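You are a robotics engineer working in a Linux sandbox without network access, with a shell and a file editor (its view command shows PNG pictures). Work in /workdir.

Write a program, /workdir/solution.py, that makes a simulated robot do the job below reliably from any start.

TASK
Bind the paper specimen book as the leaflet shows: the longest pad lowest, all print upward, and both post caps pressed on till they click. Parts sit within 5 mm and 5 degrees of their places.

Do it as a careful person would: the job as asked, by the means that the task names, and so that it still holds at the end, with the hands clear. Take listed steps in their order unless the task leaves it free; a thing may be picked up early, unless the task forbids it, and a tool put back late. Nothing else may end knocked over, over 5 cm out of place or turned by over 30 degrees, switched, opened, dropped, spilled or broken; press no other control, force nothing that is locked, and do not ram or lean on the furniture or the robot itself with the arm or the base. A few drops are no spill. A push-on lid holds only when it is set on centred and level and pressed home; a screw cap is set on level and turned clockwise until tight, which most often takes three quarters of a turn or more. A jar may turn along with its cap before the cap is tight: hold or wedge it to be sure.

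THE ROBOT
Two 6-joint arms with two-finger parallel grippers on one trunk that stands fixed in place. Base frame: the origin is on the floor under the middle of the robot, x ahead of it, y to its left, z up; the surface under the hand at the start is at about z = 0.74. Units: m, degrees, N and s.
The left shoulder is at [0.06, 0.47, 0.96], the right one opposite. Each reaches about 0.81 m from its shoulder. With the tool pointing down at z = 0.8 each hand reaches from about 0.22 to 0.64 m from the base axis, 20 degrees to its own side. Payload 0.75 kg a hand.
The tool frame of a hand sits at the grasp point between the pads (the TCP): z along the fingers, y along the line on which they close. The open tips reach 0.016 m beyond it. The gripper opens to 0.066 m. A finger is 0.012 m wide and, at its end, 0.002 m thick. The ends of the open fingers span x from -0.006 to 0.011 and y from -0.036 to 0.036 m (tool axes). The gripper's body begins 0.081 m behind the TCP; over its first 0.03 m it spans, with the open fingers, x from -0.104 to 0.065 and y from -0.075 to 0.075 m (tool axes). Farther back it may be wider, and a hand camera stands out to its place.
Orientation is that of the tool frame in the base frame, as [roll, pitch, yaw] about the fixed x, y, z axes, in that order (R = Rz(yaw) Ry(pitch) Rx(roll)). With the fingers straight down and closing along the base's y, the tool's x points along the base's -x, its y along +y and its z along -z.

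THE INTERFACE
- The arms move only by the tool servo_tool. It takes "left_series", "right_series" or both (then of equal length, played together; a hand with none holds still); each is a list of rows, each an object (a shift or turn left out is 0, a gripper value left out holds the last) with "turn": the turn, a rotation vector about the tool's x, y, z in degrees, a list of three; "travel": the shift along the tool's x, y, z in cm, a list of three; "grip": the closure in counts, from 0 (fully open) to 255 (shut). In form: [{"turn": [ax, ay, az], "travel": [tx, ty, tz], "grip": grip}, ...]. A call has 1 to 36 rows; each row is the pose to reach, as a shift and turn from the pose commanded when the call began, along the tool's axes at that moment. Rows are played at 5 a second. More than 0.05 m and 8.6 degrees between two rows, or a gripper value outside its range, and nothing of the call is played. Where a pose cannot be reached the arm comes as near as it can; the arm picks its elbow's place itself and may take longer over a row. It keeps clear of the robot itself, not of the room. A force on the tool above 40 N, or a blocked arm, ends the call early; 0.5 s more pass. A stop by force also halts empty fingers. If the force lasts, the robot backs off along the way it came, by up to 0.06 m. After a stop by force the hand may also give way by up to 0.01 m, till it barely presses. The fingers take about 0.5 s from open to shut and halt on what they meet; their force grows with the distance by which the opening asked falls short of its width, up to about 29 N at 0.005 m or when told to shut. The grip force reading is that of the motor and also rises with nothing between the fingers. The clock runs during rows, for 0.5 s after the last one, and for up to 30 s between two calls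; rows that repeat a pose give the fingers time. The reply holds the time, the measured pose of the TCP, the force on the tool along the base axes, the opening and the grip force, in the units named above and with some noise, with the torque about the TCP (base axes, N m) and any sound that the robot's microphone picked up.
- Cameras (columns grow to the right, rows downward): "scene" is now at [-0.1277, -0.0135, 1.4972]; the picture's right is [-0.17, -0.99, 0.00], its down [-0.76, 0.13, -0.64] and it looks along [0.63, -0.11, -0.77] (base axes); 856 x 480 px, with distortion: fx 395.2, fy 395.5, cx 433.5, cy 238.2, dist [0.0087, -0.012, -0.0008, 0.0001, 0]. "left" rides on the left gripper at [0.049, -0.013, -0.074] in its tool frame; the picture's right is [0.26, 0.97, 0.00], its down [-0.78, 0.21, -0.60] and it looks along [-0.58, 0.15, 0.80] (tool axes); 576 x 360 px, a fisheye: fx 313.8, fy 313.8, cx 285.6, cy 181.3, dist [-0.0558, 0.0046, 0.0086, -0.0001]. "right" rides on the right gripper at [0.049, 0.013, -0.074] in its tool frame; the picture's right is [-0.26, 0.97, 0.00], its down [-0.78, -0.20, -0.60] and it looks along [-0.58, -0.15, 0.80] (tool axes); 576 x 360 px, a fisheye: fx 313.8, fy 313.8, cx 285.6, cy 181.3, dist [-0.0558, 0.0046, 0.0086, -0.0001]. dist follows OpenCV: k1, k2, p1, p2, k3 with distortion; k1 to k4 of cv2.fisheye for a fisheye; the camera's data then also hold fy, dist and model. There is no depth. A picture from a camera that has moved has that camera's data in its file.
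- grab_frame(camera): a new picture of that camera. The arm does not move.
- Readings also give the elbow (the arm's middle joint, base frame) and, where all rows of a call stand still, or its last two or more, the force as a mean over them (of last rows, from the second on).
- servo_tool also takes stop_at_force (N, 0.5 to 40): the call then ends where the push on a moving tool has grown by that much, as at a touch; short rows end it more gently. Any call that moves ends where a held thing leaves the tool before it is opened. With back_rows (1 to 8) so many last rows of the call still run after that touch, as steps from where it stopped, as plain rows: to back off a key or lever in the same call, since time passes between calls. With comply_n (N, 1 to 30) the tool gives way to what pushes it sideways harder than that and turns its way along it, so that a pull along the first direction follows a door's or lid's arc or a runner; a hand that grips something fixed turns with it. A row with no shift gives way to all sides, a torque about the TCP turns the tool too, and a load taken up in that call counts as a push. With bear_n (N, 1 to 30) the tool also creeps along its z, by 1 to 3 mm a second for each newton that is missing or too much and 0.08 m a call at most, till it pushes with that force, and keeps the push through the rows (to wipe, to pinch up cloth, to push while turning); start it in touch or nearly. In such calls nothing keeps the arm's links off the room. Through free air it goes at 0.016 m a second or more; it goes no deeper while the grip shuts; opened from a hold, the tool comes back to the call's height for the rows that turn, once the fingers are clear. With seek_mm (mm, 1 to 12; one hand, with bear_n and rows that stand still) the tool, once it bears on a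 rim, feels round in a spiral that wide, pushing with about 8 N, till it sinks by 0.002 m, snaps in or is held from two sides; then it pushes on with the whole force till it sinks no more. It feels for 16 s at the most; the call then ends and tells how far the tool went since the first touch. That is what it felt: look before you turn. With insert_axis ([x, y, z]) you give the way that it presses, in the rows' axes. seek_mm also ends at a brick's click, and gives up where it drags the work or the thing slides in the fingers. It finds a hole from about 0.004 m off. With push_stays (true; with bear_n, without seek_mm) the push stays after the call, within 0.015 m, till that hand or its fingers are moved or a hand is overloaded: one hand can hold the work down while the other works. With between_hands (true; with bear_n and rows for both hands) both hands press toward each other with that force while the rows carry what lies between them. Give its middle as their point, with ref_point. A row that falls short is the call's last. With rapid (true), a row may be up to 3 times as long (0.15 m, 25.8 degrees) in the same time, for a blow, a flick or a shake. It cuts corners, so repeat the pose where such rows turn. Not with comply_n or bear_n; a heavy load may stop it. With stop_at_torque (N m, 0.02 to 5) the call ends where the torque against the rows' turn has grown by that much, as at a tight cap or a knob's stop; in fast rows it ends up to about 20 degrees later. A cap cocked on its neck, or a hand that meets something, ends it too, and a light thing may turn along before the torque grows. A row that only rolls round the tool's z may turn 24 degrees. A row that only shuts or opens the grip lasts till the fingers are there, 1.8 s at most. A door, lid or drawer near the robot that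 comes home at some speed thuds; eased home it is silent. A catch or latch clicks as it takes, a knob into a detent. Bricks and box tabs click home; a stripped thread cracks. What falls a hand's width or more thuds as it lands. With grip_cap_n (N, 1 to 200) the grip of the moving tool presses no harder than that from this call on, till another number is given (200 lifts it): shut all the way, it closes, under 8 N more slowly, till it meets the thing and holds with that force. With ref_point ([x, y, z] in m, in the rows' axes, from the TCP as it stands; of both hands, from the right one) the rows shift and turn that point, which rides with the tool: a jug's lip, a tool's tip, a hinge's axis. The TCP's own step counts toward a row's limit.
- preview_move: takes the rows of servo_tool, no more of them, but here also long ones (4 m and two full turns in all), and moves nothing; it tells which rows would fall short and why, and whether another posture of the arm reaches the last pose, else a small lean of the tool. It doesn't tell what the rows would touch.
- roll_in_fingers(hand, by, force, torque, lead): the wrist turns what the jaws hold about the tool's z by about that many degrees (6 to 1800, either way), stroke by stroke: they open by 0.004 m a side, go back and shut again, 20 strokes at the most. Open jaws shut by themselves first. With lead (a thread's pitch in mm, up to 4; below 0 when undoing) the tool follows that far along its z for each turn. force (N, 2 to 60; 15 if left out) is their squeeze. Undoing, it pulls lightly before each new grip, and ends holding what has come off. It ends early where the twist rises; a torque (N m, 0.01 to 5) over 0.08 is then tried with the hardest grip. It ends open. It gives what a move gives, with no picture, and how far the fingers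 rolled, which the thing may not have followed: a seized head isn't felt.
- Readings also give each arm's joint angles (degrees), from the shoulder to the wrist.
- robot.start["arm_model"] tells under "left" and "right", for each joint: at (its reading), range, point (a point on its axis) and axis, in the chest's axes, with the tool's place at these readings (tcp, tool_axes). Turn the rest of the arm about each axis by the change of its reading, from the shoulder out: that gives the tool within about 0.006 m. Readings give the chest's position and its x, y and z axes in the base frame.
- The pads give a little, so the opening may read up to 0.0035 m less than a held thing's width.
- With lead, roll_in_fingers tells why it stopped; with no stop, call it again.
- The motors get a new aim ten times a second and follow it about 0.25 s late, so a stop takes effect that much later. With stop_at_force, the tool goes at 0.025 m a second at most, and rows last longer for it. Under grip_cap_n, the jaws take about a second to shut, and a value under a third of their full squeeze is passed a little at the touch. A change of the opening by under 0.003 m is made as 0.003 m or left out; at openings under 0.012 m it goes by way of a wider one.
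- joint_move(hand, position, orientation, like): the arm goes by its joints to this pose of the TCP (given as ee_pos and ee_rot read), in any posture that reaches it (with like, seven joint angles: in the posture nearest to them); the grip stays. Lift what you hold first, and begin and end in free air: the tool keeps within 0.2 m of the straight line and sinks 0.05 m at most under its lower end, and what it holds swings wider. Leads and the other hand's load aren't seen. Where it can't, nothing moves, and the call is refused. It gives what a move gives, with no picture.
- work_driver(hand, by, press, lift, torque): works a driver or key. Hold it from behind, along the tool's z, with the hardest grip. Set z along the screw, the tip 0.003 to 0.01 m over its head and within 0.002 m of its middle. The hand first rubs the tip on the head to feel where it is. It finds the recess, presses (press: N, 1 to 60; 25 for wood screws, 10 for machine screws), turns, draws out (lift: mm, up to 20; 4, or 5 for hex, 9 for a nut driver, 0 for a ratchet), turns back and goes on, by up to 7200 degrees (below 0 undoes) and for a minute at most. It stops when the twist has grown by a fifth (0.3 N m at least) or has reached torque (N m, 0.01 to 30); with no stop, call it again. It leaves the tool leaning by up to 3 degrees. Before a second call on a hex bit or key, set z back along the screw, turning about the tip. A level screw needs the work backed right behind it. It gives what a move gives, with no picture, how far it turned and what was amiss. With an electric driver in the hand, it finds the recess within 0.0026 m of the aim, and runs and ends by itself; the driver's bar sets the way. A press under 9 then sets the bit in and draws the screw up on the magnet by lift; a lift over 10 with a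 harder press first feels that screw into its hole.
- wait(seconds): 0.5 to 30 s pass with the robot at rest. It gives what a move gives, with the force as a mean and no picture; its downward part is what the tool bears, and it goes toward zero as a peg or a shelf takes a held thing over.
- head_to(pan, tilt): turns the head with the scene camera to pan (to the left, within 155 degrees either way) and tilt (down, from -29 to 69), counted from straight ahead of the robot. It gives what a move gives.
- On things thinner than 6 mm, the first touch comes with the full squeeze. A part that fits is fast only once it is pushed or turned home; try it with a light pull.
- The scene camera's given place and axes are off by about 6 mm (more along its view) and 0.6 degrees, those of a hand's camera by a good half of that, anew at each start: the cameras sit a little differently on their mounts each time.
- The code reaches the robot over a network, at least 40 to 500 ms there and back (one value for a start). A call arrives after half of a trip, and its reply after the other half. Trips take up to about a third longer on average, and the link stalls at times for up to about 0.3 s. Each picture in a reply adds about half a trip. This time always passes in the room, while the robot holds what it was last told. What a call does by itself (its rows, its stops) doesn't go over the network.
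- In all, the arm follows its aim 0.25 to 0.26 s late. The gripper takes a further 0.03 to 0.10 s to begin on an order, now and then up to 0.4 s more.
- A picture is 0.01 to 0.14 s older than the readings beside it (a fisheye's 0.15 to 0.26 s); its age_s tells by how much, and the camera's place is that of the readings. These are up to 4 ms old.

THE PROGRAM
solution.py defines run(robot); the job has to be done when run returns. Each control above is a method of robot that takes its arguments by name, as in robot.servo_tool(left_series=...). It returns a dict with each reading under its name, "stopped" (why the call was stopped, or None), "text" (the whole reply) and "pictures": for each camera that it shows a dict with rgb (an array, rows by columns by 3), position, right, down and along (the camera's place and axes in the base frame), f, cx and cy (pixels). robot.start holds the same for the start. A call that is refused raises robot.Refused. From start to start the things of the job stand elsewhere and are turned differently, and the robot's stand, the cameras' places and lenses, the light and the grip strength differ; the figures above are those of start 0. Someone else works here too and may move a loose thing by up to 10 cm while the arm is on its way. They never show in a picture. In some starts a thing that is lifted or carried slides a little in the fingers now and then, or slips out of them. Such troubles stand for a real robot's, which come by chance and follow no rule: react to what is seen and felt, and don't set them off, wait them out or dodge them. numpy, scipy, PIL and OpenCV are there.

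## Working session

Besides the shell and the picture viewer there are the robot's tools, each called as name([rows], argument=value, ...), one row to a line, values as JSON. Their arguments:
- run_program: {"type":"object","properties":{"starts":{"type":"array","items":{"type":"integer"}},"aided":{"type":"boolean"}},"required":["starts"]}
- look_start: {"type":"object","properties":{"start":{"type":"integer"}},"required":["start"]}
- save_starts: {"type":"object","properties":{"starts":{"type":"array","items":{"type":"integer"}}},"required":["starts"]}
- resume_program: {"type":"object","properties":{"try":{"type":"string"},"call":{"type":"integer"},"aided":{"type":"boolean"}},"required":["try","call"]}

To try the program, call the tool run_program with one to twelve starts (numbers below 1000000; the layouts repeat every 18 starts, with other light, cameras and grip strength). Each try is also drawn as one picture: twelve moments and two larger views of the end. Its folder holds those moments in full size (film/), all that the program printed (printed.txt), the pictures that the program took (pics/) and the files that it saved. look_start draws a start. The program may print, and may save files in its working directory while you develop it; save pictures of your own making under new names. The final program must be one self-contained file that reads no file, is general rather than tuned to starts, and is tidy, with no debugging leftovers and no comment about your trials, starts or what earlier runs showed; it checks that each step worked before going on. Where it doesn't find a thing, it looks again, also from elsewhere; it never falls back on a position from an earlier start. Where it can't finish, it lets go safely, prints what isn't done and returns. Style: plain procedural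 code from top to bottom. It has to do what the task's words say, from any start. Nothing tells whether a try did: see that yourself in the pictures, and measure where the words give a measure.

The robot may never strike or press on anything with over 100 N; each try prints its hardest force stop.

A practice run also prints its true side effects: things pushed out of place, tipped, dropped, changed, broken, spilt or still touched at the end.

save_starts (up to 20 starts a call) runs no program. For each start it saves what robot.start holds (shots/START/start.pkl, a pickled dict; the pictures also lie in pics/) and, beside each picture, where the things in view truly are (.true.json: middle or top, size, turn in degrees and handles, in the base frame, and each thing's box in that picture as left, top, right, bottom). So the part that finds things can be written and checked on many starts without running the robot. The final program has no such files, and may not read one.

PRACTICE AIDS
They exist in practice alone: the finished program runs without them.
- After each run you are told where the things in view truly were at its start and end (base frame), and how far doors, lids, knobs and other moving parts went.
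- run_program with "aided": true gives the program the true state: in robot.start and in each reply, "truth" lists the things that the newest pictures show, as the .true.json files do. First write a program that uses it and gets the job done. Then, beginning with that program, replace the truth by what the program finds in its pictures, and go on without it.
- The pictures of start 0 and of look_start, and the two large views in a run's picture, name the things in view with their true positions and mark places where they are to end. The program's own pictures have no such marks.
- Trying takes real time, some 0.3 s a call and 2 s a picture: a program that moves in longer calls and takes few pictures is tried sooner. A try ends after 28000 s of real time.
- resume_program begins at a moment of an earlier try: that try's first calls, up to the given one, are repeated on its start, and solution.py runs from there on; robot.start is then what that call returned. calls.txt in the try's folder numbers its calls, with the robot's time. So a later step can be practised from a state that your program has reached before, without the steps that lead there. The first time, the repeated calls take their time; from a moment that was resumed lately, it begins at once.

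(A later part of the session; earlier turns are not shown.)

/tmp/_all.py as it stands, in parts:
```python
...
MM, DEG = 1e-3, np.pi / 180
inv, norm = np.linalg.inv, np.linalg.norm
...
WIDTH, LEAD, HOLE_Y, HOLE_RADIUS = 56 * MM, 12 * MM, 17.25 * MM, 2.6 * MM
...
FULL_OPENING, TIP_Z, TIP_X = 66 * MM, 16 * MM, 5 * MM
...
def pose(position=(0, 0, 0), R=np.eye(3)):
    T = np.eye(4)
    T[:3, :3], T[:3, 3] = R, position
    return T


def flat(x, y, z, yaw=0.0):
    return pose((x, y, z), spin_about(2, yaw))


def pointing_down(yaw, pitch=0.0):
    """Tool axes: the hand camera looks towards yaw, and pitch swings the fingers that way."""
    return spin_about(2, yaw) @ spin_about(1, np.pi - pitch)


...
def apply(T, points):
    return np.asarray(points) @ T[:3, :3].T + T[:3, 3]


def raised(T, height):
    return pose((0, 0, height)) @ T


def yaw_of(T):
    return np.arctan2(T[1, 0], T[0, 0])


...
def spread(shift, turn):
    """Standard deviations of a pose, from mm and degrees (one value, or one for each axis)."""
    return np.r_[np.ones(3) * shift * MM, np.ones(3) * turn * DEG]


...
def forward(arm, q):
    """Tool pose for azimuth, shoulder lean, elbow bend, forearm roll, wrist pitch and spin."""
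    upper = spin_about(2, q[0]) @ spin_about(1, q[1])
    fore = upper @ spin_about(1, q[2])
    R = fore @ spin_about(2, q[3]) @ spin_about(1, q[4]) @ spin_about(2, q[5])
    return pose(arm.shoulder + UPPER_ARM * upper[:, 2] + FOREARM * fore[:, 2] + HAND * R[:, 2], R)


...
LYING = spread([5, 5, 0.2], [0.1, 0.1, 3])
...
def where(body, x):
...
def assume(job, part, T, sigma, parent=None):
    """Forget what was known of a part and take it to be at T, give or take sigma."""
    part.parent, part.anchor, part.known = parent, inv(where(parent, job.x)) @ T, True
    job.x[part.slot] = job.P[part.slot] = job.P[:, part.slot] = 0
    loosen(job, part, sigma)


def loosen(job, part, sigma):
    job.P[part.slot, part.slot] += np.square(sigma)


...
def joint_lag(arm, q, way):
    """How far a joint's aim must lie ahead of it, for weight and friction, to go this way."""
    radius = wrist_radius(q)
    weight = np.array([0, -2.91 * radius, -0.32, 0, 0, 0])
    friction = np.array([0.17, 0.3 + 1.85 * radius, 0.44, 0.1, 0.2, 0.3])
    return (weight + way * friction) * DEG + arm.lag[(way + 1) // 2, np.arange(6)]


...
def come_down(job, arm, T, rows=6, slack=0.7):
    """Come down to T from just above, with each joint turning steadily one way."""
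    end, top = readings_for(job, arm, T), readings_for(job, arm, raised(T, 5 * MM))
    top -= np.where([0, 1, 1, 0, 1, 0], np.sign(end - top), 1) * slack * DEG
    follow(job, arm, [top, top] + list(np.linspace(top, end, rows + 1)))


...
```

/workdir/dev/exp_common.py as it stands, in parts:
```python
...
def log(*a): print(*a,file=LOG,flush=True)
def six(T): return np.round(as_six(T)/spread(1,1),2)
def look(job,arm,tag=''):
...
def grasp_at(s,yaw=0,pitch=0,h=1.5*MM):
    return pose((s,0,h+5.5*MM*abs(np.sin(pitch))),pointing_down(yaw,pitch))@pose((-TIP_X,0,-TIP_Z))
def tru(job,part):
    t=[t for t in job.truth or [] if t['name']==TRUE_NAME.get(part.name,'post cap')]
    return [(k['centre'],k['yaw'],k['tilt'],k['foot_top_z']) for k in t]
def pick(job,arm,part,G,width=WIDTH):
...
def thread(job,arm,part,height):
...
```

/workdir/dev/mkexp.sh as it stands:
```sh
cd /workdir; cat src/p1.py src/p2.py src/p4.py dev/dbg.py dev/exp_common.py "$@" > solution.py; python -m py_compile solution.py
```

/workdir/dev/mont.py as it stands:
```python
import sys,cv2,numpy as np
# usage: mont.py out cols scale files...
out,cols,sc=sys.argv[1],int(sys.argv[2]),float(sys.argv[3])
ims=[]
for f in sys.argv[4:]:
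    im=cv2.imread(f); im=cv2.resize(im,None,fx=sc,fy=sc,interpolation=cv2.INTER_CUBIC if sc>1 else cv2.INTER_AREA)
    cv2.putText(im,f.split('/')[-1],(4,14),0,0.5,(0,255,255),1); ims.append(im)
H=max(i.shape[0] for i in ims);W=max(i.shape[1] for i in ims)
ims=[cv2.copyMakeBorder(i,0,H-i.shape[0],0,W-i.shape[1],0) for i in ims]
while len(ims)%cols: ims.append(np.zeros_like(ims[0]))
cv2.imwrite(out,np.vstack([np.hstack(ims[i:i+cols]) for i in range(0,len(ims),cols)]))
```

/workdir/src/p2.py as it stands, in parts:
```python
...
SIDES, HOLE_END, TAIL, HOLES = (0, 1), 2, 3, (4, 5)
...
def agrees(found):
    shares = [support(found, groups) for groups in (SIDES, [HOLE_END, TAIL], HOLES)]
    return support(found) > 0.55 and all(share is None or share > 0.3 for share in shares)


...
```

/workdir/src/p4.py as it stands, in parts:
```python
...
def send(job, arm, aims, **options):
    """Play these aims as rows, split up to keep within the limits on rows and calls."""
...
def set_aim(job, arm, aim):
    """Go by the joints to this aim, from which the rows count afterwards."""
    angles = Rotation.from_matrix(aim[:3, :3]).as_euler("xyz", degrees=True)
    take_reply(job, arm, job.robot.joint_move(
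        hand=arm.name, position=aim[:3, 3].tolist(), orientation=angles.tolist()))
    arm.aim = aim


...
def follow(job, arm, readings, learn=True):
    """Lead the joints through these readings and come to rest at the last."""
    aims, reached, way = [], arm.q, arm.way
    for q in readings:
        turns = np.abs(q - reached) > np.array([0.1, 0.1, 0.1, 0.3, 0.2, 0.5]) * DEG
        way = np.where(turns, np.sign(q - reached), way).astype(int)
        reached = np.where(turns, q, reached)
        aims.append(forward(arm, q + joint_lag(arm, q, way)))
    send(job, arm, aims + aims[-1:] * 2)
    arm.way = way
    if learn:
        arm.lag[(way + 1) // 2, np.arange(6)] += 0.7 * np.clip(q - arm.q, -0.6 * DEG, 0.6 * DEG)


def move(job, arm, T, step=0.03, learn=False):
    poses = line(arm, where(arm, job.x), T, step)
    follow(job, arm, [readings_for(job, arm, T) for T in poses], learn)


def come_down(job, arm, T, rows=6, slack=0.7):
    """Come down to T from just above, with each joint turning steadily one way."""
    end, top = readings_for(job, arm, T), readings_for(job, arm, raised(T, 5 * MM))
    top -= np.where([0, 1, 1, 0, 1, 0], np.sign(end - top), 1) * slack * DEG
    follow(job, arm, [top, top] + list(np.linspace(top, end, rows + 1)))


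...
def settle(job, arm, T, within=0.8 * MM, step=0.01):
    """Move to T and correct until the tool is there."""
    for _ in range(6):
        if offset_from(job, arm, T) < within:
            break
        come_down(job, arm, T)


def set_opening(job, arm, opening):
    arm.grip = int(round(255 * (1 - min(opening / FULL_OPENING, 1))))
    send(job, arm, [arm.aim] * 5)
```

```bash
cd /workdir; L=$(ls -d runs/*start18 | tail -1)/log.txt; grep -vE '^  mv|^look|_ee_' $L | cut -c1-170
```

```text
fast [ 0.04 -0.41  0.28  0.12 -0.1  -0.1 ] [0.21 0.3  0.24 0.12 0.13 0.22]
med [-0.1  -0.   -0.19  0.19  0.08 -0.26] [0.08 0.18 0.29 0.09 0.22 0.16]
slow [-0.06 -0.07 -0.14  0.07  0.18 -0.24] [0.08 0.15 0.15 0.1  0.12 0.04]
vslow [-0.09  0.03 -0.37  0.03  0.33 -0.2 ] [0.12 0.05 0.14 0.09 0.14 0.22]
ease [-0.06 -0.02 -0.4   0.13  0.4  -0.28] [0.08 0.11 0.13 0.09 0.23 0.21]
ramp lag
[[-0.14 -0.25 -0.2  -0.12 -0.06 -0.   -0.06 -0.14 -0.06 -0.01  0.05 -0.08 -0.06 -0.05  0.01  0.1   0.04  0.02  0.06  0.1   0.12  0.01]
 [-0.18 -0.11 -0.06 -0.3  -0.24 -0.18 -0.05 -0.04 -0.13 -0.05  0.01 -0.02 -0.08 -0.23 -0.18 -0.14 -0.09 -0.04  0.01  0.05  0.12  0.16]
 [-0.43 -0.38 -0.31 -0.18 -0.12 -0.06 -0.12 -0.06  0.   -0.01  0.05  0.02  0.03 -0.02  0.04  0.03 -0.07 -0.21 -0.14 -0.25 -0.37 -0.33]
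 [ 0.16  0.21  0.27 -0.02  0.04  0.1   0.22  0.22 -0.05  0.01  0.07  0.15  0.21 -0.03  0.03  0.09  0.05  0.21 -0.07 -0.08 -0.02  0.03]
 [-0.27 -0.22 -0.15 -0.05  0.01  0.07 -0.01  0.09  0.05  0.05  0.11  0.13  0.03 -0.05 -0.01 -0.02 -0.19 -0.29 -0.19 -0.24 -0.35 -0.34]
 [-0.36 -0.47 -0.42 -0.16 -0.1  -0.04 -0.03 -0.08 -0.24 -0.18 -0.12 -0.36 -0.34 -0.28 -0.22 -0.12 -0.03  0.   -0.29 -0.2  -0.18 -0.29]]
grasp error [ 1.2   0.3  -0.95  0.24  0.    0.03]
opening 0.0553 24.7 clock: 218.0
held [ 1.29 -0.2  -0.75  0.11 -0.13  0.07] [([0.309, -0.407, 0.744], -83.0, 0, [0.74, 0.748])] 0.0553
held [ 1.28 -0.2  -0.76  0.07 -0.1   0.07] [([0.309, -0.404, 0.77], -83.0, 0, [0.766, 0.775])] 0.0553
held [ 1.28 -0.2  -0.76  0.08 -0.04  0.07] [([0.309, -0.402, 0.842], -83.0, 1, [0.836, 0.847])] 0.0553
CREEP 0.02 250.1 [ 1.25 -0.2  -0.69 -0.04  0.17  0.06]
CREEP 0.02 268.8 [ 1.23 -0.18 -0.62 -0.03  0.32  0.04]
CREEP 0.02 295.2 [ 1.2  -0.18 -0.6  -0.05  0.52  0.04]
CREEP 0.02 313.9 [ 1.2  -0.18 -0.54 -0.07  0.66  0.03]
grasp error [ 1.75  0.95 -0.27 -0.14  0.24  0.04]
opening 0.0553 24.9 clock: 351.4
held [ 2.   -0.06 -0.49 -0.13 -0.38 -0.34] [([0.309, -0.406, 0.744], -84.0, 0, [0.74, 0.749])] 0.0553
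held [ 2.   -0.06 -0.53 -0.09 -0.37 -0.34] [([0.309, -0.405, 0.77], -84.0, 0, [0.766, 0.774])] 0.0553
held [ 1.98 -0.05 -0.47 -0.15 -0.31 -0.34] [([0.309, -0.404, 0.84], -84.0, 1, [0.835, 0.845])] 0.0553
CREEP 0.035 383.6 [ 1.96 -0.06 -0.41 -0.24 -0.15 -0.34]
CREEP 0.035 402.3 [ 1.95 -0.08 -0.35 -0.24 -0.03 -0.33]
CREEP 0.035 428.7 [ 1.94 -0.07 -0.23 -0.23  0.13 -0.31]
CREEP 0.035 447.7 [ 1.92 -0.08 -0.2  -0.22  0.22 -0.3 ]
```

```bash
cd /workdir; python - <<'E'
s=open('src/p4.py').read()
s=s.replace('rows=6, slack=0.7','rows=8, slack=1.0').replace('+= 0.7 * np.clip','+= 0.5 * np.clip').replace('[0.1, 0.1, 0.1, 0.3, 0.2, 0.5]','[0.15, 0.15, 0.15, 0.3, 0.2, 0.5]')
open('src/p4.py','w').write(s)
s=open('src/p2.py').read()
s=s.replace('for groups in (SIDES, [HOLE_END, TAIL], HOLES)]','for groups in (SIDES, [HOLE_END, TAIL])]')
open('src/p2.py','w').write(s)
E
cat > dev/e4.py <<'E'
def experiment(job):
    arm=job.arms[1]; P=job.parts; part=P[6]; board=job.board
    pick(job,arm,part,grasp_at(0.008))
    goal=lambda dx,z,dy=0: where(board,job.x)@pose((dx,dy,z))@inv(where(part,job.x))@where(arm,job.x)
    rel=lambda: six(inv(where(board,job.x))@where(part,job.x))
    move(job,arm,goal(0.02,0.085)); look(job,arm,'over')
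    for dx,dy in ((1,0),(-1.5,0),(2,0),(-2,0),(2.5,0),(-3,0),(0,1.5),(0,-2),(0,2.5),(0,-3)):
        loosen(job,board,spread([1.5,1.5,0],[0,0,1])); loosen(job,part,spread(.5,1.5)); move(job,arm,goal(0.008,0.078)); look(job,arm,'off')
        settle(job,arm,goal(dx*MM,0.073,dy*MM),0.8*MM); a=rel()
        move(job,arm,raised(where(arm,job.x),-0.013),0.003); log('TOL',dx,dy,a[:3],'->',rel()[:3],tru(job,board)[0][:2])
        move(job,arm,raised(where(arm,job.x),0.02),0.005)
    loosen(job,board,spread([1.5,1.5,0],[0,0,1])); thread(job,arm,part,0.003)
    pick(job,arm,P[7],grasp_at(0.008,h=-2*MM)); thread(job,arm,P[7],0.012)
    pick(job,arm,P[8],grasp_at(0)); thread(job,arm,P[8],0.014)
    for k,part in enumerate(P[9:]):
        assume(job,part,flat(*where(part,job.x)[:3,3],yaw_of(where(board,job.x))),LYING)
        G=grasp_at(0,h=3*MM); pick(job,arm,part,G); assume(job,part,where(arm,job.x)@inv(G),spread(1,1),arm); y=HOLE_Y*(1-2*k)
        move(job,arm,goal(0,0.09,y)); look(job,arm,'cap over'); settle(job,arm,goal(0,0.073,y)); look(job,arm,'cap above')
        move(job,arm,raised(where(arm,job.x),-0.012),0.003); log('CAP down',rel(),repr(arm.reply['text'][-150:])); look(job,arm,'cap on')
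        for f in (8,16,26):
            send(job,arm,[arm.aim]*15,bear_n=f); log('CAP bear',f,rel(),arm.reply['right_contact_force'],{k:v for k,v in arm.reply.items() if not k.startswith(('left','right','chest','text','truth','pict'))})
        log(arm.reply['text']); look(job,arm,'pressed'); log(tru(job,part))
        set_opening(job,arm,0.03); assume(job,part,where(part,job.x),spread(1,1),board)
        move(job,arm,raised(where(arm,job.x),0.06)); set_aim(job,arm,raised(where(arm,job.x),0.01)); look(job,arm,'after')
E
sh dev/mkexp.sh dev/e4.py
```

```text
(no output)
```

run_program(starts=[18], aided=true)

```text
start 18: the program crashed; ended at 583 s after 241 calls; force stops 1, the hardest at 48 N; side effects: sb bar is still touched; picture: runs/010_start18/film.png
truly, at the start (base frame, m): back board middle [0.436, -0.169, 0.775], turned 92.0 degrees; green paper pad middle [0.309, -0.407, 0.744], turned -83.0 degrees; pink paper pad middle [0.423, 0.098, 0.744], turned -119.0 degrees; blue paper pad middle [0.553, -0.182, 0.744], turned -85.0 degrees; yellow paper pad middle [0.541, 0.052, 0.744], turned 86.0 degrees; orange paper pad middle [0.305, 0.114, 0.744], turned -86.0 degrees; white paper pad middle [0.434, -0.365, 0.744], turned -91.0 degrees; front cover middle [0.315, -0.061, 0.753], turned -72.0 degrees; spine bar middle [0.354, -0.234, 0.744], turned -137.0 degrees; post cap middle [0.423, -0.446, 0.746], turned -64.0 degrees; post cap middle [0.567, -0.332, 0.746], turned -6.0 degrees; specimen book leaflet middle [0.744, -0.121, 0.873], turned -87.0 degrees
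truly, at the end (base frame, m): back board middle [0.446, -0.177, 0.775], turned 88.0 degrees; green paper pad middle [0.309, -0.407, 0.744], turned -83.0 degrees; pink paper pad middle [0.423, 0.098, 0.744], turned -119.0 degrees; blue paper pad middle [0.553, -0.182, 0.744], turned -85.0 degrees; yellow paper pad middle [0.541, 0.052, 0.744], turned 86.0 degrees; orange paper pad middle [0.305, 0.114, 0.744], turned -86.0 degrees; white paper pad middle [0.432, -0.194, 0.748], turned 86.0 degrees; front cover middle [0.439, -0.221, 0.754], turned 88.0 degrees; spine bar middle [0.445, -0.246, 0.76], turned 87.0 degrees; post cap middle [0.429, -0.247, 0.769], turned -64.0 degrees; post cap middle [0.567, -0.332, 0.746], turned -6.0 degrees; cover rest middle [0.316, -0.061, 0.746], turned -72.0 degrees; specimen book leaflet middle [0.744, -0.121, 0.873], turned -87.0 degrees; yellow tier card middle [0.378, 0.855, 0.781], turned -90.0 degrees; orange tier card middle [0.426, 0.855, 0.793], turned -90.0 degrees; red tier card middle [0.474, 0.855, 0.804], turned -90.0 degrees
Traceback (most recent call last):
  File "solution.py", line 712, in run
    try: experiment(begin(robot))
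         ~~~~~~~~~~^^^^^^^^^^^^^^
  File "solution.py", line 737, in experiment
    move(job,arm,raised(where(arm,job.x),0.06)); set_aim(job,arm,raised(where(arm,job.x),0.01)); look(job,arm,'after')
    ~~~~^^^^^^^^^^^^^^^^^^^^^^^^^^^^^^^^^^^^^^^
  File "solution.py", line 610, in move
    follow(job, arm, [readings_for(job, arm, T) for T in poses], learn)
    ~~~~~~^^^^^^^^^^^^^^^^^^^^^^^^^^^^^^^^^^^^^^^^^^^^^^^^^^^^^^^^^^^^^
  File "solution.py", line 675, in follow
    q0=arm.q.copy(); _follow(job,arm,poses,learn); q=poses[-1]
                     ~~~~~~~^^^^^^^^^^^^^^^^^^^^^
  File "solution.py", line 602, in follow
    send(job, arm, aims + aims[-1:] * 2)
    ~~~~^^^^^^^^^^^^^^^^^^^^^^^^^^^^^^^^
  File "solution.py", line 573, in send
    raise Setback(f"the {arm.name} arm was stopped: {arm.reply['stopped']}")
<run_path>.Setback: the right arm was stopped: stopped in row 3 (right hand): the force on the tool passed its limit at 48 N (the readings are from after the stop); the commanded pose is now the measured one
```

```bash
cd /workdir; D=$(ls -d runs/*start18 | tail -1); grep -vE '^  mv|^look|_ee_|^left|^right|^chest|^held|^clock' $D/log.txt | cut -c1-230; grep look $D/log.txt | awk '{printf "%s:%s ",$2,$3}'
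```

```text
grasp error [ 0.76 -2.15  1.33  0.42  0.1  -0.24]
opening 0.0553 25.5 clock: 31.8
TOL 1 0 [ 0.21 -0.75 72.73] -> [ 1.32 -2.3  68.04] ([0.436, -0.169, 0.775], 92.0)
TOL -1.5 0 [-0.32  0.85 72.33] -> [ 1.14 -1.06 66.93] ([0.437, -0.168, 0.775], 92.0)
TOL 2 0 [ 1.6   0.08 72.65] -> [ 1.95  0.37 66.89] ([0.437, -0.168, 0.775], 92.0)
TOL -2 0 [-2.39 -0.61 72.83] -> [-1.63 -0.63 61.69] ([0.437, -0.168, 0.775], 92.0)
TOL 2.5 0 [ 2.61 -0.39 73.13] -> [ 3.9  -1.87 66.03] ([0.438, -0.168, 0.775], 91.0)
TOL -3 0 [-4.03 -0.   73.29] -> [-2.76  1.01 61.54] ([0.438, -0.168, 0.775], 91.0)
TOL 0 1.5 [ 0.22  1.82 72.53] -> [ 0.98  1.84 65.23] ([0.438, -0.17, 0.775], 89.0)
TOL 0 -2 [ 0.22 -2.44 73.16] -> [ 2.68 -3.76 65.33] ([0.437, -0.17, 0.775], 89.0)
TOL 0 2.5 [-0.68  2.7  73.22] -> [ 0.19  1.42 61.37] ([0.437, -0.171, 0.775], 89.0)
TOL 0 -3 [-0.42 -2.77 73.44] -> [ 1.81 -4.17 65.93] ([0.437, -0.171, 0.775], 87.0)
align [ 1.09 -0.94 73.54  0.08  0.18 -0.31]
in [ 1.32 -1.33 63.95 -0.47  0.05 -0.17] [([0.438, -0.221, 0.793], 86.0, 28, [0.764, 0.821])] [([0.437, -0.171, 0.775], 87.0, 0, [0.74, 0.81])]
low [ 5.63 -6.02 21.21 -1.91 -1.22  0.11] [([0.441, -0.224, 0.783], 85.0, 43, [0.744, 0.822])] [([0.44, -0.169, 0.775], 87.0, 0, [0.74, 0.81])]
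after [ 0.  0.  3.  0. -0.  0.] [([0.441, -0.224, 0.783], 85.0, 43, [0.744, 0.822])] [([0.44, -0.169, 0.775], 87.0, 0, [0.74, 0.81])]
grasp error [-2.14 -2.95  3.81  0.62 -0.59  0.03]
opening 0.0553 24.9 clock: 326.5
align [-1.7   2.11 71.96  0.27  0.19  0.2 ]
in [ 0.1   0.51 61.66 -0.18  0.21 -0.2 ] [([0.437, -0.229, 0.796], 85.0, 24, [0.777, 0.815])] [([0.44, -0.175, 0.775], 88.0, 0, [0.74, 0.81])]
low [ 3.04 -2.72 18.77 -0.55 -0.47  0.17] [([0.44, -0.225, 0.759], 86.0, 8, [0.752, 0.767])] [([0.441, -0.18, 0.775], 87.0, 0, [0.74, 0.81])]
after [ 0.21  0.16 11.92  0.02  0.11  0.03] [([0.435, -0.224, 0.753], 87.0, 0, [0.752, 0.755])] [([0.442, -0.18, 0.775], 87.0, 0, [0.74, 0.81])]
grasp error [-0.27 -2.22  0.15  0.24  0.1  -0.07]
opening 0.0554 25.0 clock: 440.3
align [-1.21  1.4  73.16  0.21  0.09 -0.25]
in [ 1.    1.2  59.89 -0.05 -0.07 -0.18] [([0.433, -0.253, 0.801], 87.0, 11, [0.795, 0.808])] [([0.442, -0.18, 0.775], 87.0, 0, [0.74, 0.81])]
low [ 1.34 -1.36 19.8  -0.26 -0.15  1.67] [([0.436, -0.253, 0.761], 87.0, 11, [0.755, 0.768])] [([0.442, -0.18, 0.775], 87.0, 0, [0.74, 0.81])]
after [ 1.21 -0.86 14.1  -0.02  0.04  0.74] [([0.436, -0.253, 0.759], 87.0, 0, [0.755, 0.763])] [([0.442, -0.18, 0.775], 87.0, 0, [0.74, 0.81])]
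grasp error [-0.02  0.36  1.93 -0.01  0.15 -0.06]
opening 0.0169 24.9 clock: 537.1
CAP down [ 0.11 16.98 60.85  0.18 -0.21  0.1 ] 'of: [230.0, -110.0]\nchest position: [-0.0, -0.0001, 0.96]\nchest axes: [[1.0, 0.0, 0.0], [0.0, 1.0, 0.0], [0.0, 0.0, 1.0]]\nhead pan, tilt: [-0.1, 49.9]'
CAP bear 8 [-0.42 14.61 19.49 -0.36 -0.03 -0.2 ] [-0.4, 0.1, 18.4] {'stopped': None, 'clock': 570.9, 'head pan, tilt': [-0.1, 49.9]}
CAP bear 16 [ 0.67 13.43 19.57 -0.65 -0.25 -0.11] [-2.7, -2.1, 18.7] {'stopped': None, 'clock': 574.7, 'head pan, tilt': [-0.1, 49.9]}
CAP bear 26 [ 2.7   9.94 19.41 -1.51 -0.88 -0.13] [-8.0, -4.4, 31.4] {'stopped': None, 'clock': 578.5, 'head pan, tilt': [-0.1, 49.9]}
head pan, tilt: [-0.1, 49.9]
[([0.425, -0.252, 0.768], -63.0, 3, [0.762, 0.775]), ([0.567, -0.332, 0.746], -6.0, 0, [0.74, 0.752])]
1:hover 2:near 3:down 4:held 5:held 6:held 7:over 8:off 9:off 10:off 11:off 12:off 13:off 14:off 15:off 16:off 17:off 18:over 19:over2 20:above 21:in 22:low 23:after 24:hover 25:near 26:down 27:held 28:held 29:held 30:over 31:over2 32:above 33:in 34:low 35:after 36:hover 37:near 38:down 39:held 40:held 41:held 42:over 43:over2 44:above 45:in 46:low 47:after 48:hover 49:near 50:down 51:held 52:held 53:held 54:cap 55:cap 56:cap 57:pressed 
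```

```bash
cd /workdir; D=runs/010_start18; sed -n '/^look 7/,/^look 11/p' $D/log.txt | cut -c1-125; python dev/mont.py v.png 4 0.8 $D/d0{03,07,08,09,11,12,17,20,26,32,33,44,45,50,54,56}.jpg
```

```text
look 7 over {'back b': 0.91, 'pink p': 0.97, 'blue p': 1.0, 'yellow': 0.99, 'white ': 0.9, 'spine ': 1.0}
  mv 1 err [ 0.02 -0.07 -0.03 -0.08  0.24  0.09] mm [ 0.4  0.3 -0.7] F [9.8, 7.4, -4.6]
look 8 off {'back b': 0.87, 'pink p': 0.99, 'blue p': 0.95, 'yellow': 0.99, 'white ': 0.74, 'spine ': 1.0}
  mv 11 err [ 0.11  0.22 -0.49 -0.14  0.42  0.11] mm [-0.8 -0.9 -0.4] F [2.4, 0.5, 5.3]
  mv 11 err [-0.07 -0.26  0.2   0.06 -0.1   0.05] mm [ 0.1  0.5 -1.1] F [3.2, 0.3, 3.9]
  mv 11 err [-0.03 -0.06 -0.08 -0.15  0.28 -0.  ] mm [-0.1  0.7 -0.8] F [2.3, 0.4, 3.3]
  mv 11 err [ 0.13  0.07 -0.13  0.06  0.13  0.24] mm [ 0.4 -1.1 -0. ] F [2.6, 1.3, 3.5]
  mv 11 err [-0.06  0.09 -0.12 -0.1   0.04  0.05] mm [-0.8  0.4  0.2] F [0.8, 1.1, 4.6]
  mv 11 err [ 0.11 -0.03 -0.01  0.06  0.1   0.23] mm [ 0.7 -0.7 -0.3] F [2.9, 0.9, 4.3]
  mv 5 err [-0.03  0.94  0.26 -0.03 -0.64 -0.22] mm [1.4 1.1 8.4] F [-6.6, -4.2, 13.6]
TOL 1 0 [ 0.21 -0.75 72.73] -> [ 1.32 -2.3  68.04] ([0.436, -0.169, 0.775], 92.0)
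  mv 5 err [-0.23  0.01  0.18  0.05 -0.19 -0.61] mm [-0.4  1.7  0.9] F [-0.5, -0.6, -7.3]
  mv 1 err [-0.18  0.02  0.   -0.21 -0.41 -0.44] mm [-2.2  0.9  0.1] F [-9.4, -7.2, 1.8]
look 9 off {'back b': 0.85, 'pink p': 0.98, 'blue p': 0.95, 'yellow': 0.99, 'spine ': 1.0}
  mv 11 err [-0.    0.16  0.03  0.02 -0.22 -0.14] mm [-0.1 -0.2  1.4] F [2.5, 1.6, 3.8]
  mv 11 err [ 0.03 -0.06 -0.17  0.1   0.3   0.13] mm [ 0.1 -0.5 -1.1] F [2.0, 1.2, 3.6]
  mv 11 err [-0.13 -0.07  0.14  0.03 -0.13 -0.57] mm [-0.2  0.9  0.1] F [2.4, 0.7, 4.3]
  mv 11 err [ 0.07  0.15  0.01 -0.14 -0.21  0.23] mm [-0.3 -0.3  1.2] F [3.0, 1.4, 4.4]
  mv 11 err [-0.04 -0.22  0.19  0.09 -0.15 -0.32] mm [ 0.1  0.2 -0.9] F [3.0, 1.0, 3.8]
  mv 11 err [-0.27 -0.03 -0.1   0.21  0.14 -0.22] mm [-1.   1.2 -0.7] F [2.6, 1.2, 4.4]
  mv 5 err [-0.07  0.84  0.28  0.03 -0.47 -0.31] mm [1.7 1.5 7.7] F [-0.7, -0.5, 15.3]
TOL -1.5 0 [-0.32  0.85 72.33] -> [ 1.14 -1.06 66.93] ([0.437, -0.168, 0.775], 92.0)
  mv 5 err [-0.04  0.13 -0.21 -0.43  0.22  0.31] mm [-1.1  1.2  0. ] F [-1.9, -0.4, -7.4]
  mv 1 err [ 0.2   0.29 -0.32 -0.22  0.05  0.36] mm [-0.6 -1.5  0.8] F [-11.4, -8.3, 1.0]
look 10 off {'back b': 0.82, 'pink p': 0.99, 'blue p': 0.93, 'yellow': 0.98, 'spine ': 1.0}
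  mv 11 err [ 0.11  0.08 -0.21 -0.19  0.25  0.28] mm [-0.1 -0.4 -0.3] F [2.2, 0.7, 4.1]
  mv 5 err [-0.1   0.96 -0.03  0.09 -0.65 -0.49] mm [-0.3  0.3  7.3] F [1.0, -0.2, 13.0]
TOL 2 0 [ 1.6   0.08 72.65] -> [ 1.95  0.37 66.89] ([0.437, -0.168, 0.775], 92.0)
  mv 5 err [-0.04  0.18 -0.15 -0.16  0.1   0.08] mm [-0.6  0.6  0.7] F [-1.8, -1.1, -7.7]
  mv 1 err [-0.05 -0.12 -0.02 -0.12 -0.09 -0.35] mm [-1.   0.2 -1.1] F [-8.1, -6.7, 2.3]
look 11 off {'back b': 0.88, 'pink p': 0.98, 'blue p': 0.91, 'yellow': 0.99, 'spine ': 1.0}
```

View /workdir/v.png

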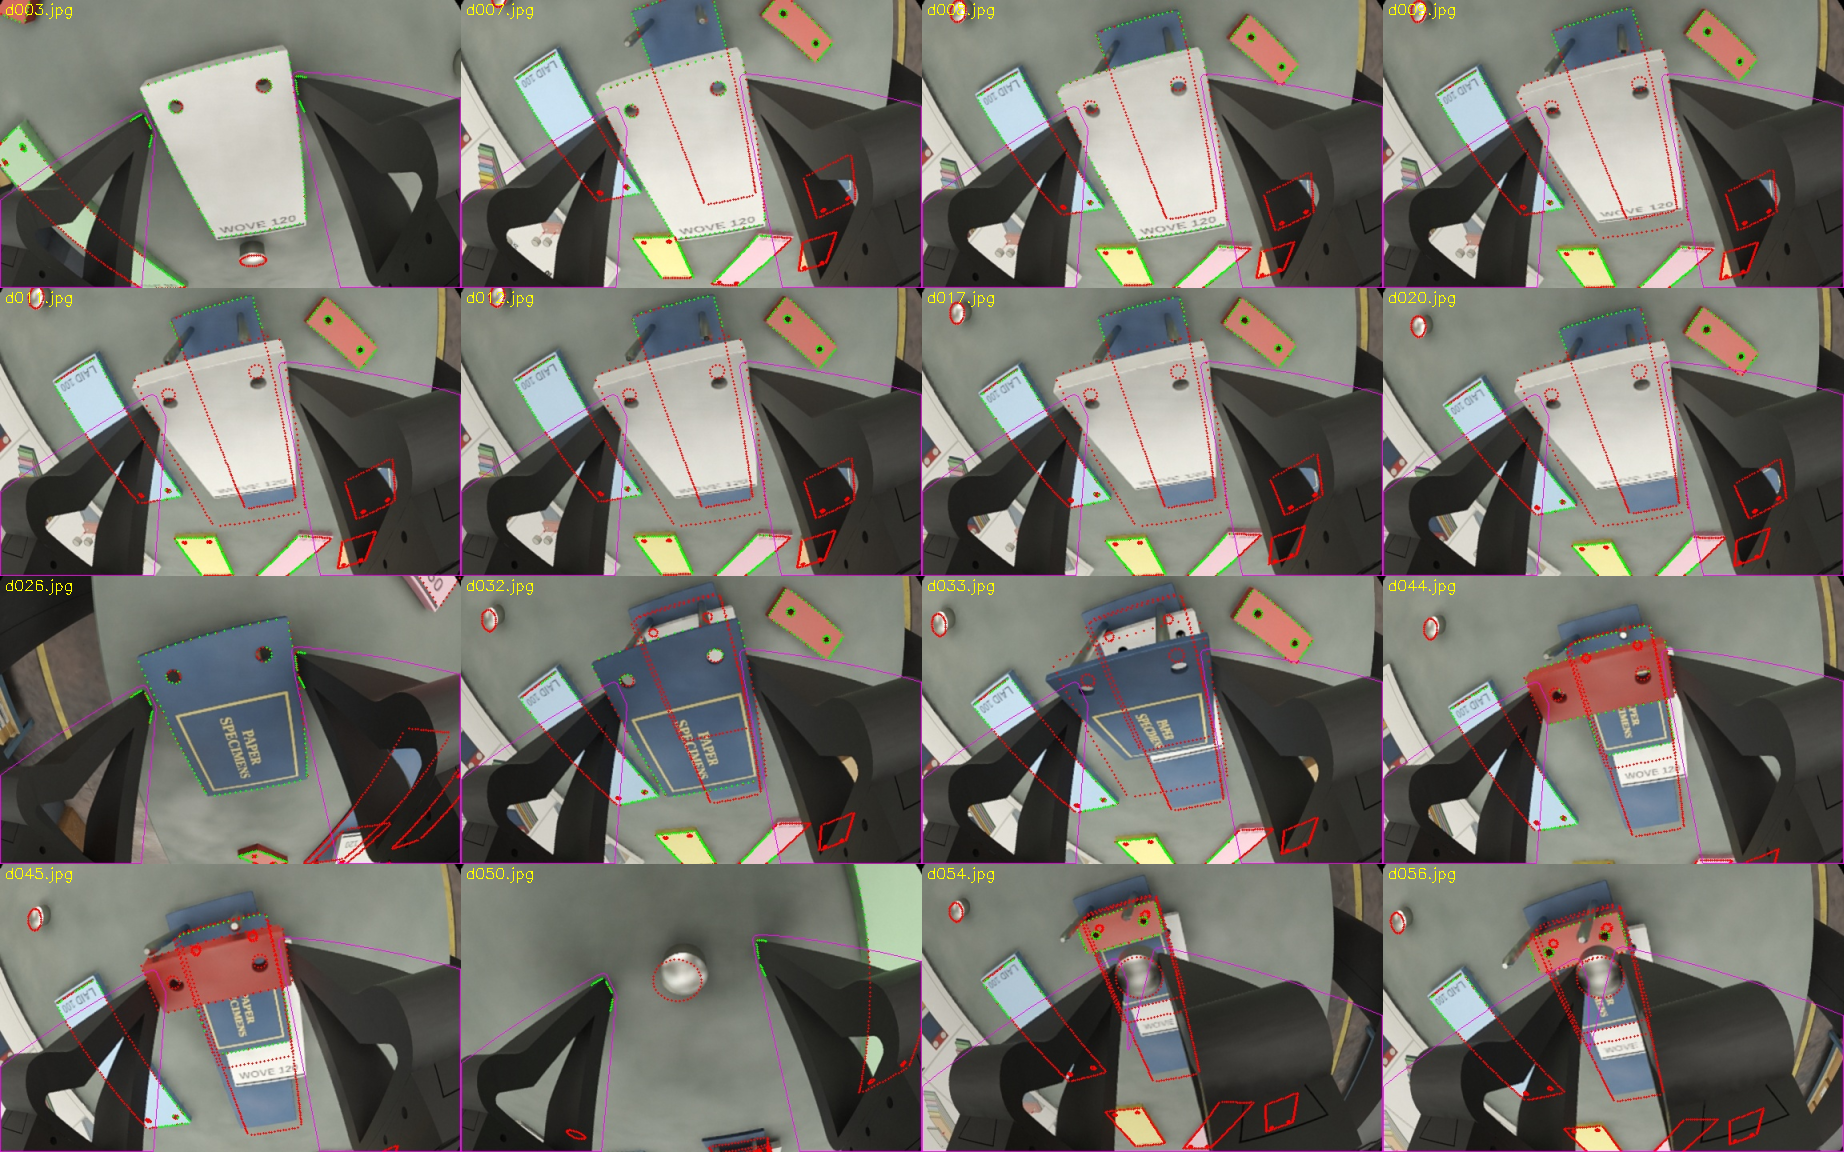

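```bash
cd /workdir; cat > dev/e5.py <<'E'
def experiment(job):
    arm=job.arms[1]; rng=np.random.default_rng(0)
    T=pose((0.44,-0.25,0.83),pointing_down(1.5)); move(job,arm,raised(T,0.03)); come_down(job,arm,T); come_down(job,arm,T)
    tip=lambda q: apply(forward(arm,q),[0.01,0,TIP_Z])
    def mid(q): return q+(joint_lag(arm,q,np.ones(6,int))+joint_lag(arm,q,-np.ones(6,int)))/2
    for name in ('edge','centre'):
        aim=arm.aim if name=='edge' else forward(arm,mid(arm.q)); p0=tip(arm.q); out=[]
        for k in range(14): send(job,arm,[aim]*3); out.append((tip(arm.q)-p0)/MM)
        log(name); log(np.round(np.array(out).T,1))
    for second in (4,2):
      for trial in range(5):
        come_down(job,arm,T); goal=tip(arm.q)+rng.normal(0,1*MM,3); errs=[]; extra=np.zeros((2,6))
        for k in range(12):
            e=(goal-tip(arm.q))[:2]; errs.append(round(float(norm(e))/MM,1))
            if norm(e)<0.35*MM: break
            q=arm.q; J=np.array([(tip(q+1e-5*np.eye(6)[j])-tip(q))[:2]/1e-5 for j in (0,second)]).T
            d=np.zeros(6); d[[0,second]]=np.linalg.solve(J,e); act=np.zeros(6,bool); act[[0,second]]=np.abs(d[[0,second]])*norm(J,axis=0)>0.24*MM
            d*=act; way=np.where(d>0,1,-1); ix=((way+1)//2,np.arange(6))
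            edge=np.where(act,q+d+joint_lag(arm,q,way)+extra[ix]-way*0.05*DEG,mid(q))
            send(job,arm,[forward(arm,(edge+mid(q))/2)]+[forward(arm,edge)]*2+[forward(arm,mid(q+d))])
            extra[ix]+=act*0.7*(q+d-arm.q)
        q=arm.q; dq=np.eye(6)[1]*0.75*DEG; one=np.eye(6)[1]; top=mid(q)*(1-one)+one*(q+joint_lag(arm,q,np.ones(6,int)))
        send(job,arm,[forward(arm,top+dq*s) for s in (0,.25,.5,.75,1,1)])
        share=(arm.q-q)[1]/dq[1]
        log(second,errs,'descent',round(share,2),np.round((tip(arm.q)-tip(q+dq*share))/MM,1),np.round((arm.q-q)/DEG,2))
E
sh dev/mkexp.sh dev/e5.py
```

```text
(no output)
```

run_program(starts=[36], aided=true)

```text
start 36: the program ran to its end; ended at 146 s after 89 calls; force stops 0; side effects: none; picture: runs/011_start36/film.png
truly, at the start (base frame, m): back board middle [0.436, -0.169, 0.775], turned 92.0 degrees; green paper pad middle [0.309, -0.407, 0.744], turned -83.0 degrees; pink paper pad middle [0.423, 0.098, 0.744], turned -119.0 degrees; blue paper pad middle [0.553, -0.182, 0.744], turned -85.0 degrees; yellow paper pad middle [0.541, 0.052, 0.744], turned 86.0 degrees; orange paper pad middle [0.305, 0.114, 0.744], turned -86.0 degrees; white paper pad middle [0.434, -0.365, 0.744], turned -91.0 degrees; front cover middle [0.315, -0.061, 0.753], turned -72.0 degrees; spine bar middle [0.354, -0.234, 0.744], turned -137.0 degrees; post cap middle [0.423, -0.446, 0.746], turned -64.0 degrees; post cap middle [0.567, -0.332, 0.746], turned -6.0 degrees
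truly, at the end (base frame, m): back board middle [0.47, -0.121, 0.775], turned 92.0 degrees; green paper pad middle [0.309, -0.407, 0.744], turned -83.0 degrees; pink paper pad middle [0.423, 0.098, 0.744], turned -119.0 degrees; blue paper pad middle [0.553, -0.182, 0.744], turned -85.0 degrees; yellow paper pad middle [0.541, 0.052, 0.744], turned 86.0 degrees; orange paper pad middle [0.305, 0.114, 0.744], turned -86.0 degrees; white paper pad middle [0.434, -0.365, 0.744], turned -91.0 degrees; front cover middle [0.315, -0.061, 0.753], turned -72.0 degrees; spine bar middle [0.354, -0.234, 0.744], turned -137.0 degrees; post cap middle [0.423, -0.446, 0.746], turned -64.0 degrees; post cap middle [0.567, -0.332, 0.746], turned -6.0 degrees; specimen book leaflet middle [0.744, -0.121, 0.873], turned -87.0 degrees; yellow tier card middle [0.378, 0.855, 0.781], turned -90.0 degrees; orange tier card middle [0.426, 0.855, 0.793], turned -90.0 degrees; red tier card middle [0.474, 0.855, 0.804], turned -90.0 degrees
```

```bash
cd /workdir; D=$(ls -d runs/* | tail -1); grep -vE '^  mv' $D/log.txt | cut -c1-230
```

```text
edge
[[0. 0. 0. 0. 0. 0. 0. 0. 0. 0. 0. 0. 0. 0.]
 [0. 0. 0. 0. 0. 0. 0. 0. 0. 0. 0. 0. 0. 0.]
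 [0. 0. 0. 0. 0. 0. 0. 0. 0. 0. 0. 0. 0. 0.]]
centre
[[-0.2 -0.2 -0.2 -0.2 -0.2 -0.2 -0.2 -0.2 -0.2 -0.2 -0.2 -0.2 -0.2 -0.2]
 [-0.1 -0.1 -0.1 -0.1 -0.1 -0.1 -0.1 -0.1 -0.1 -0.1 -0.1 -0.1 -0.1 -0.1]
 [ 0.   0.   0.   0.   0.   0.   0.   0.   0.   0.   0.   0.   0.   0. ]]
4 [0.2] descent 1.22 [-0.1 -0.3  0.1] [-0.01  0.92 -0.02 -0.05  0.11  0.02]
4 [0.5, 0.3] descent 1.15 [-1.1 -0.8  0. ] [ 0.    0.86  0.01 -0.03  0.35 -0.07]
4 [1.6, 1.2, 0.9, 0.9, 0.8, 0.6, 0.8, 0.8, 0.8, 1.5, 0.3] descent 1.16 [-0.2 -0.2  0.1] [-0.02  0.87 -0.01  0.04  0.09 -0.04]
4 [1.4, 0.3] descent 0.92 [-0.1 -0.6 -0.1] [-0.02  0.69  0.04 -0.1   0.05 -0.06]
4 [2.3, 0.7, 0.7, 0.7, 1.3, 1.3, 0.8, 0.8, 0.8, 0.8, 1.2, 0.3] descent 0.91 [ 0.8 -0.2  0.6] [-0.05  0.68 -0.13 -0.06  0.09 -0.11]
2 [0.9, 0.3] descent 0.81 [0.  0.4 0.2] [ 0.03  0.61 -0.04  0.04  0.01 -0.09]
2 [1.1, 0.5, 0.5, 0.5, 0.5, 0.2] descent 1.11 [-0.6 -0.5  0.3] [-0.02  0.83 -0.06  0.    0.31 -0.11]
2 [1.5, 0.3] descent 1.0 [-0.5 -0.4 -0.3] [ 0.01  0.75  0.08 -0.03  0.03 -0.07]
2 [0.9, 0.2] descent 0.99 [ 0.   0.1 -0.1] [ 0.01  0.75  0.02  0.   -0.05 -0.09]
2 [1.0, 0.3] descent 1.0 [-0.5  0.1 -0.3] [ 0.01  0.75  0.07  0.07 -0.01 -0.12]
```

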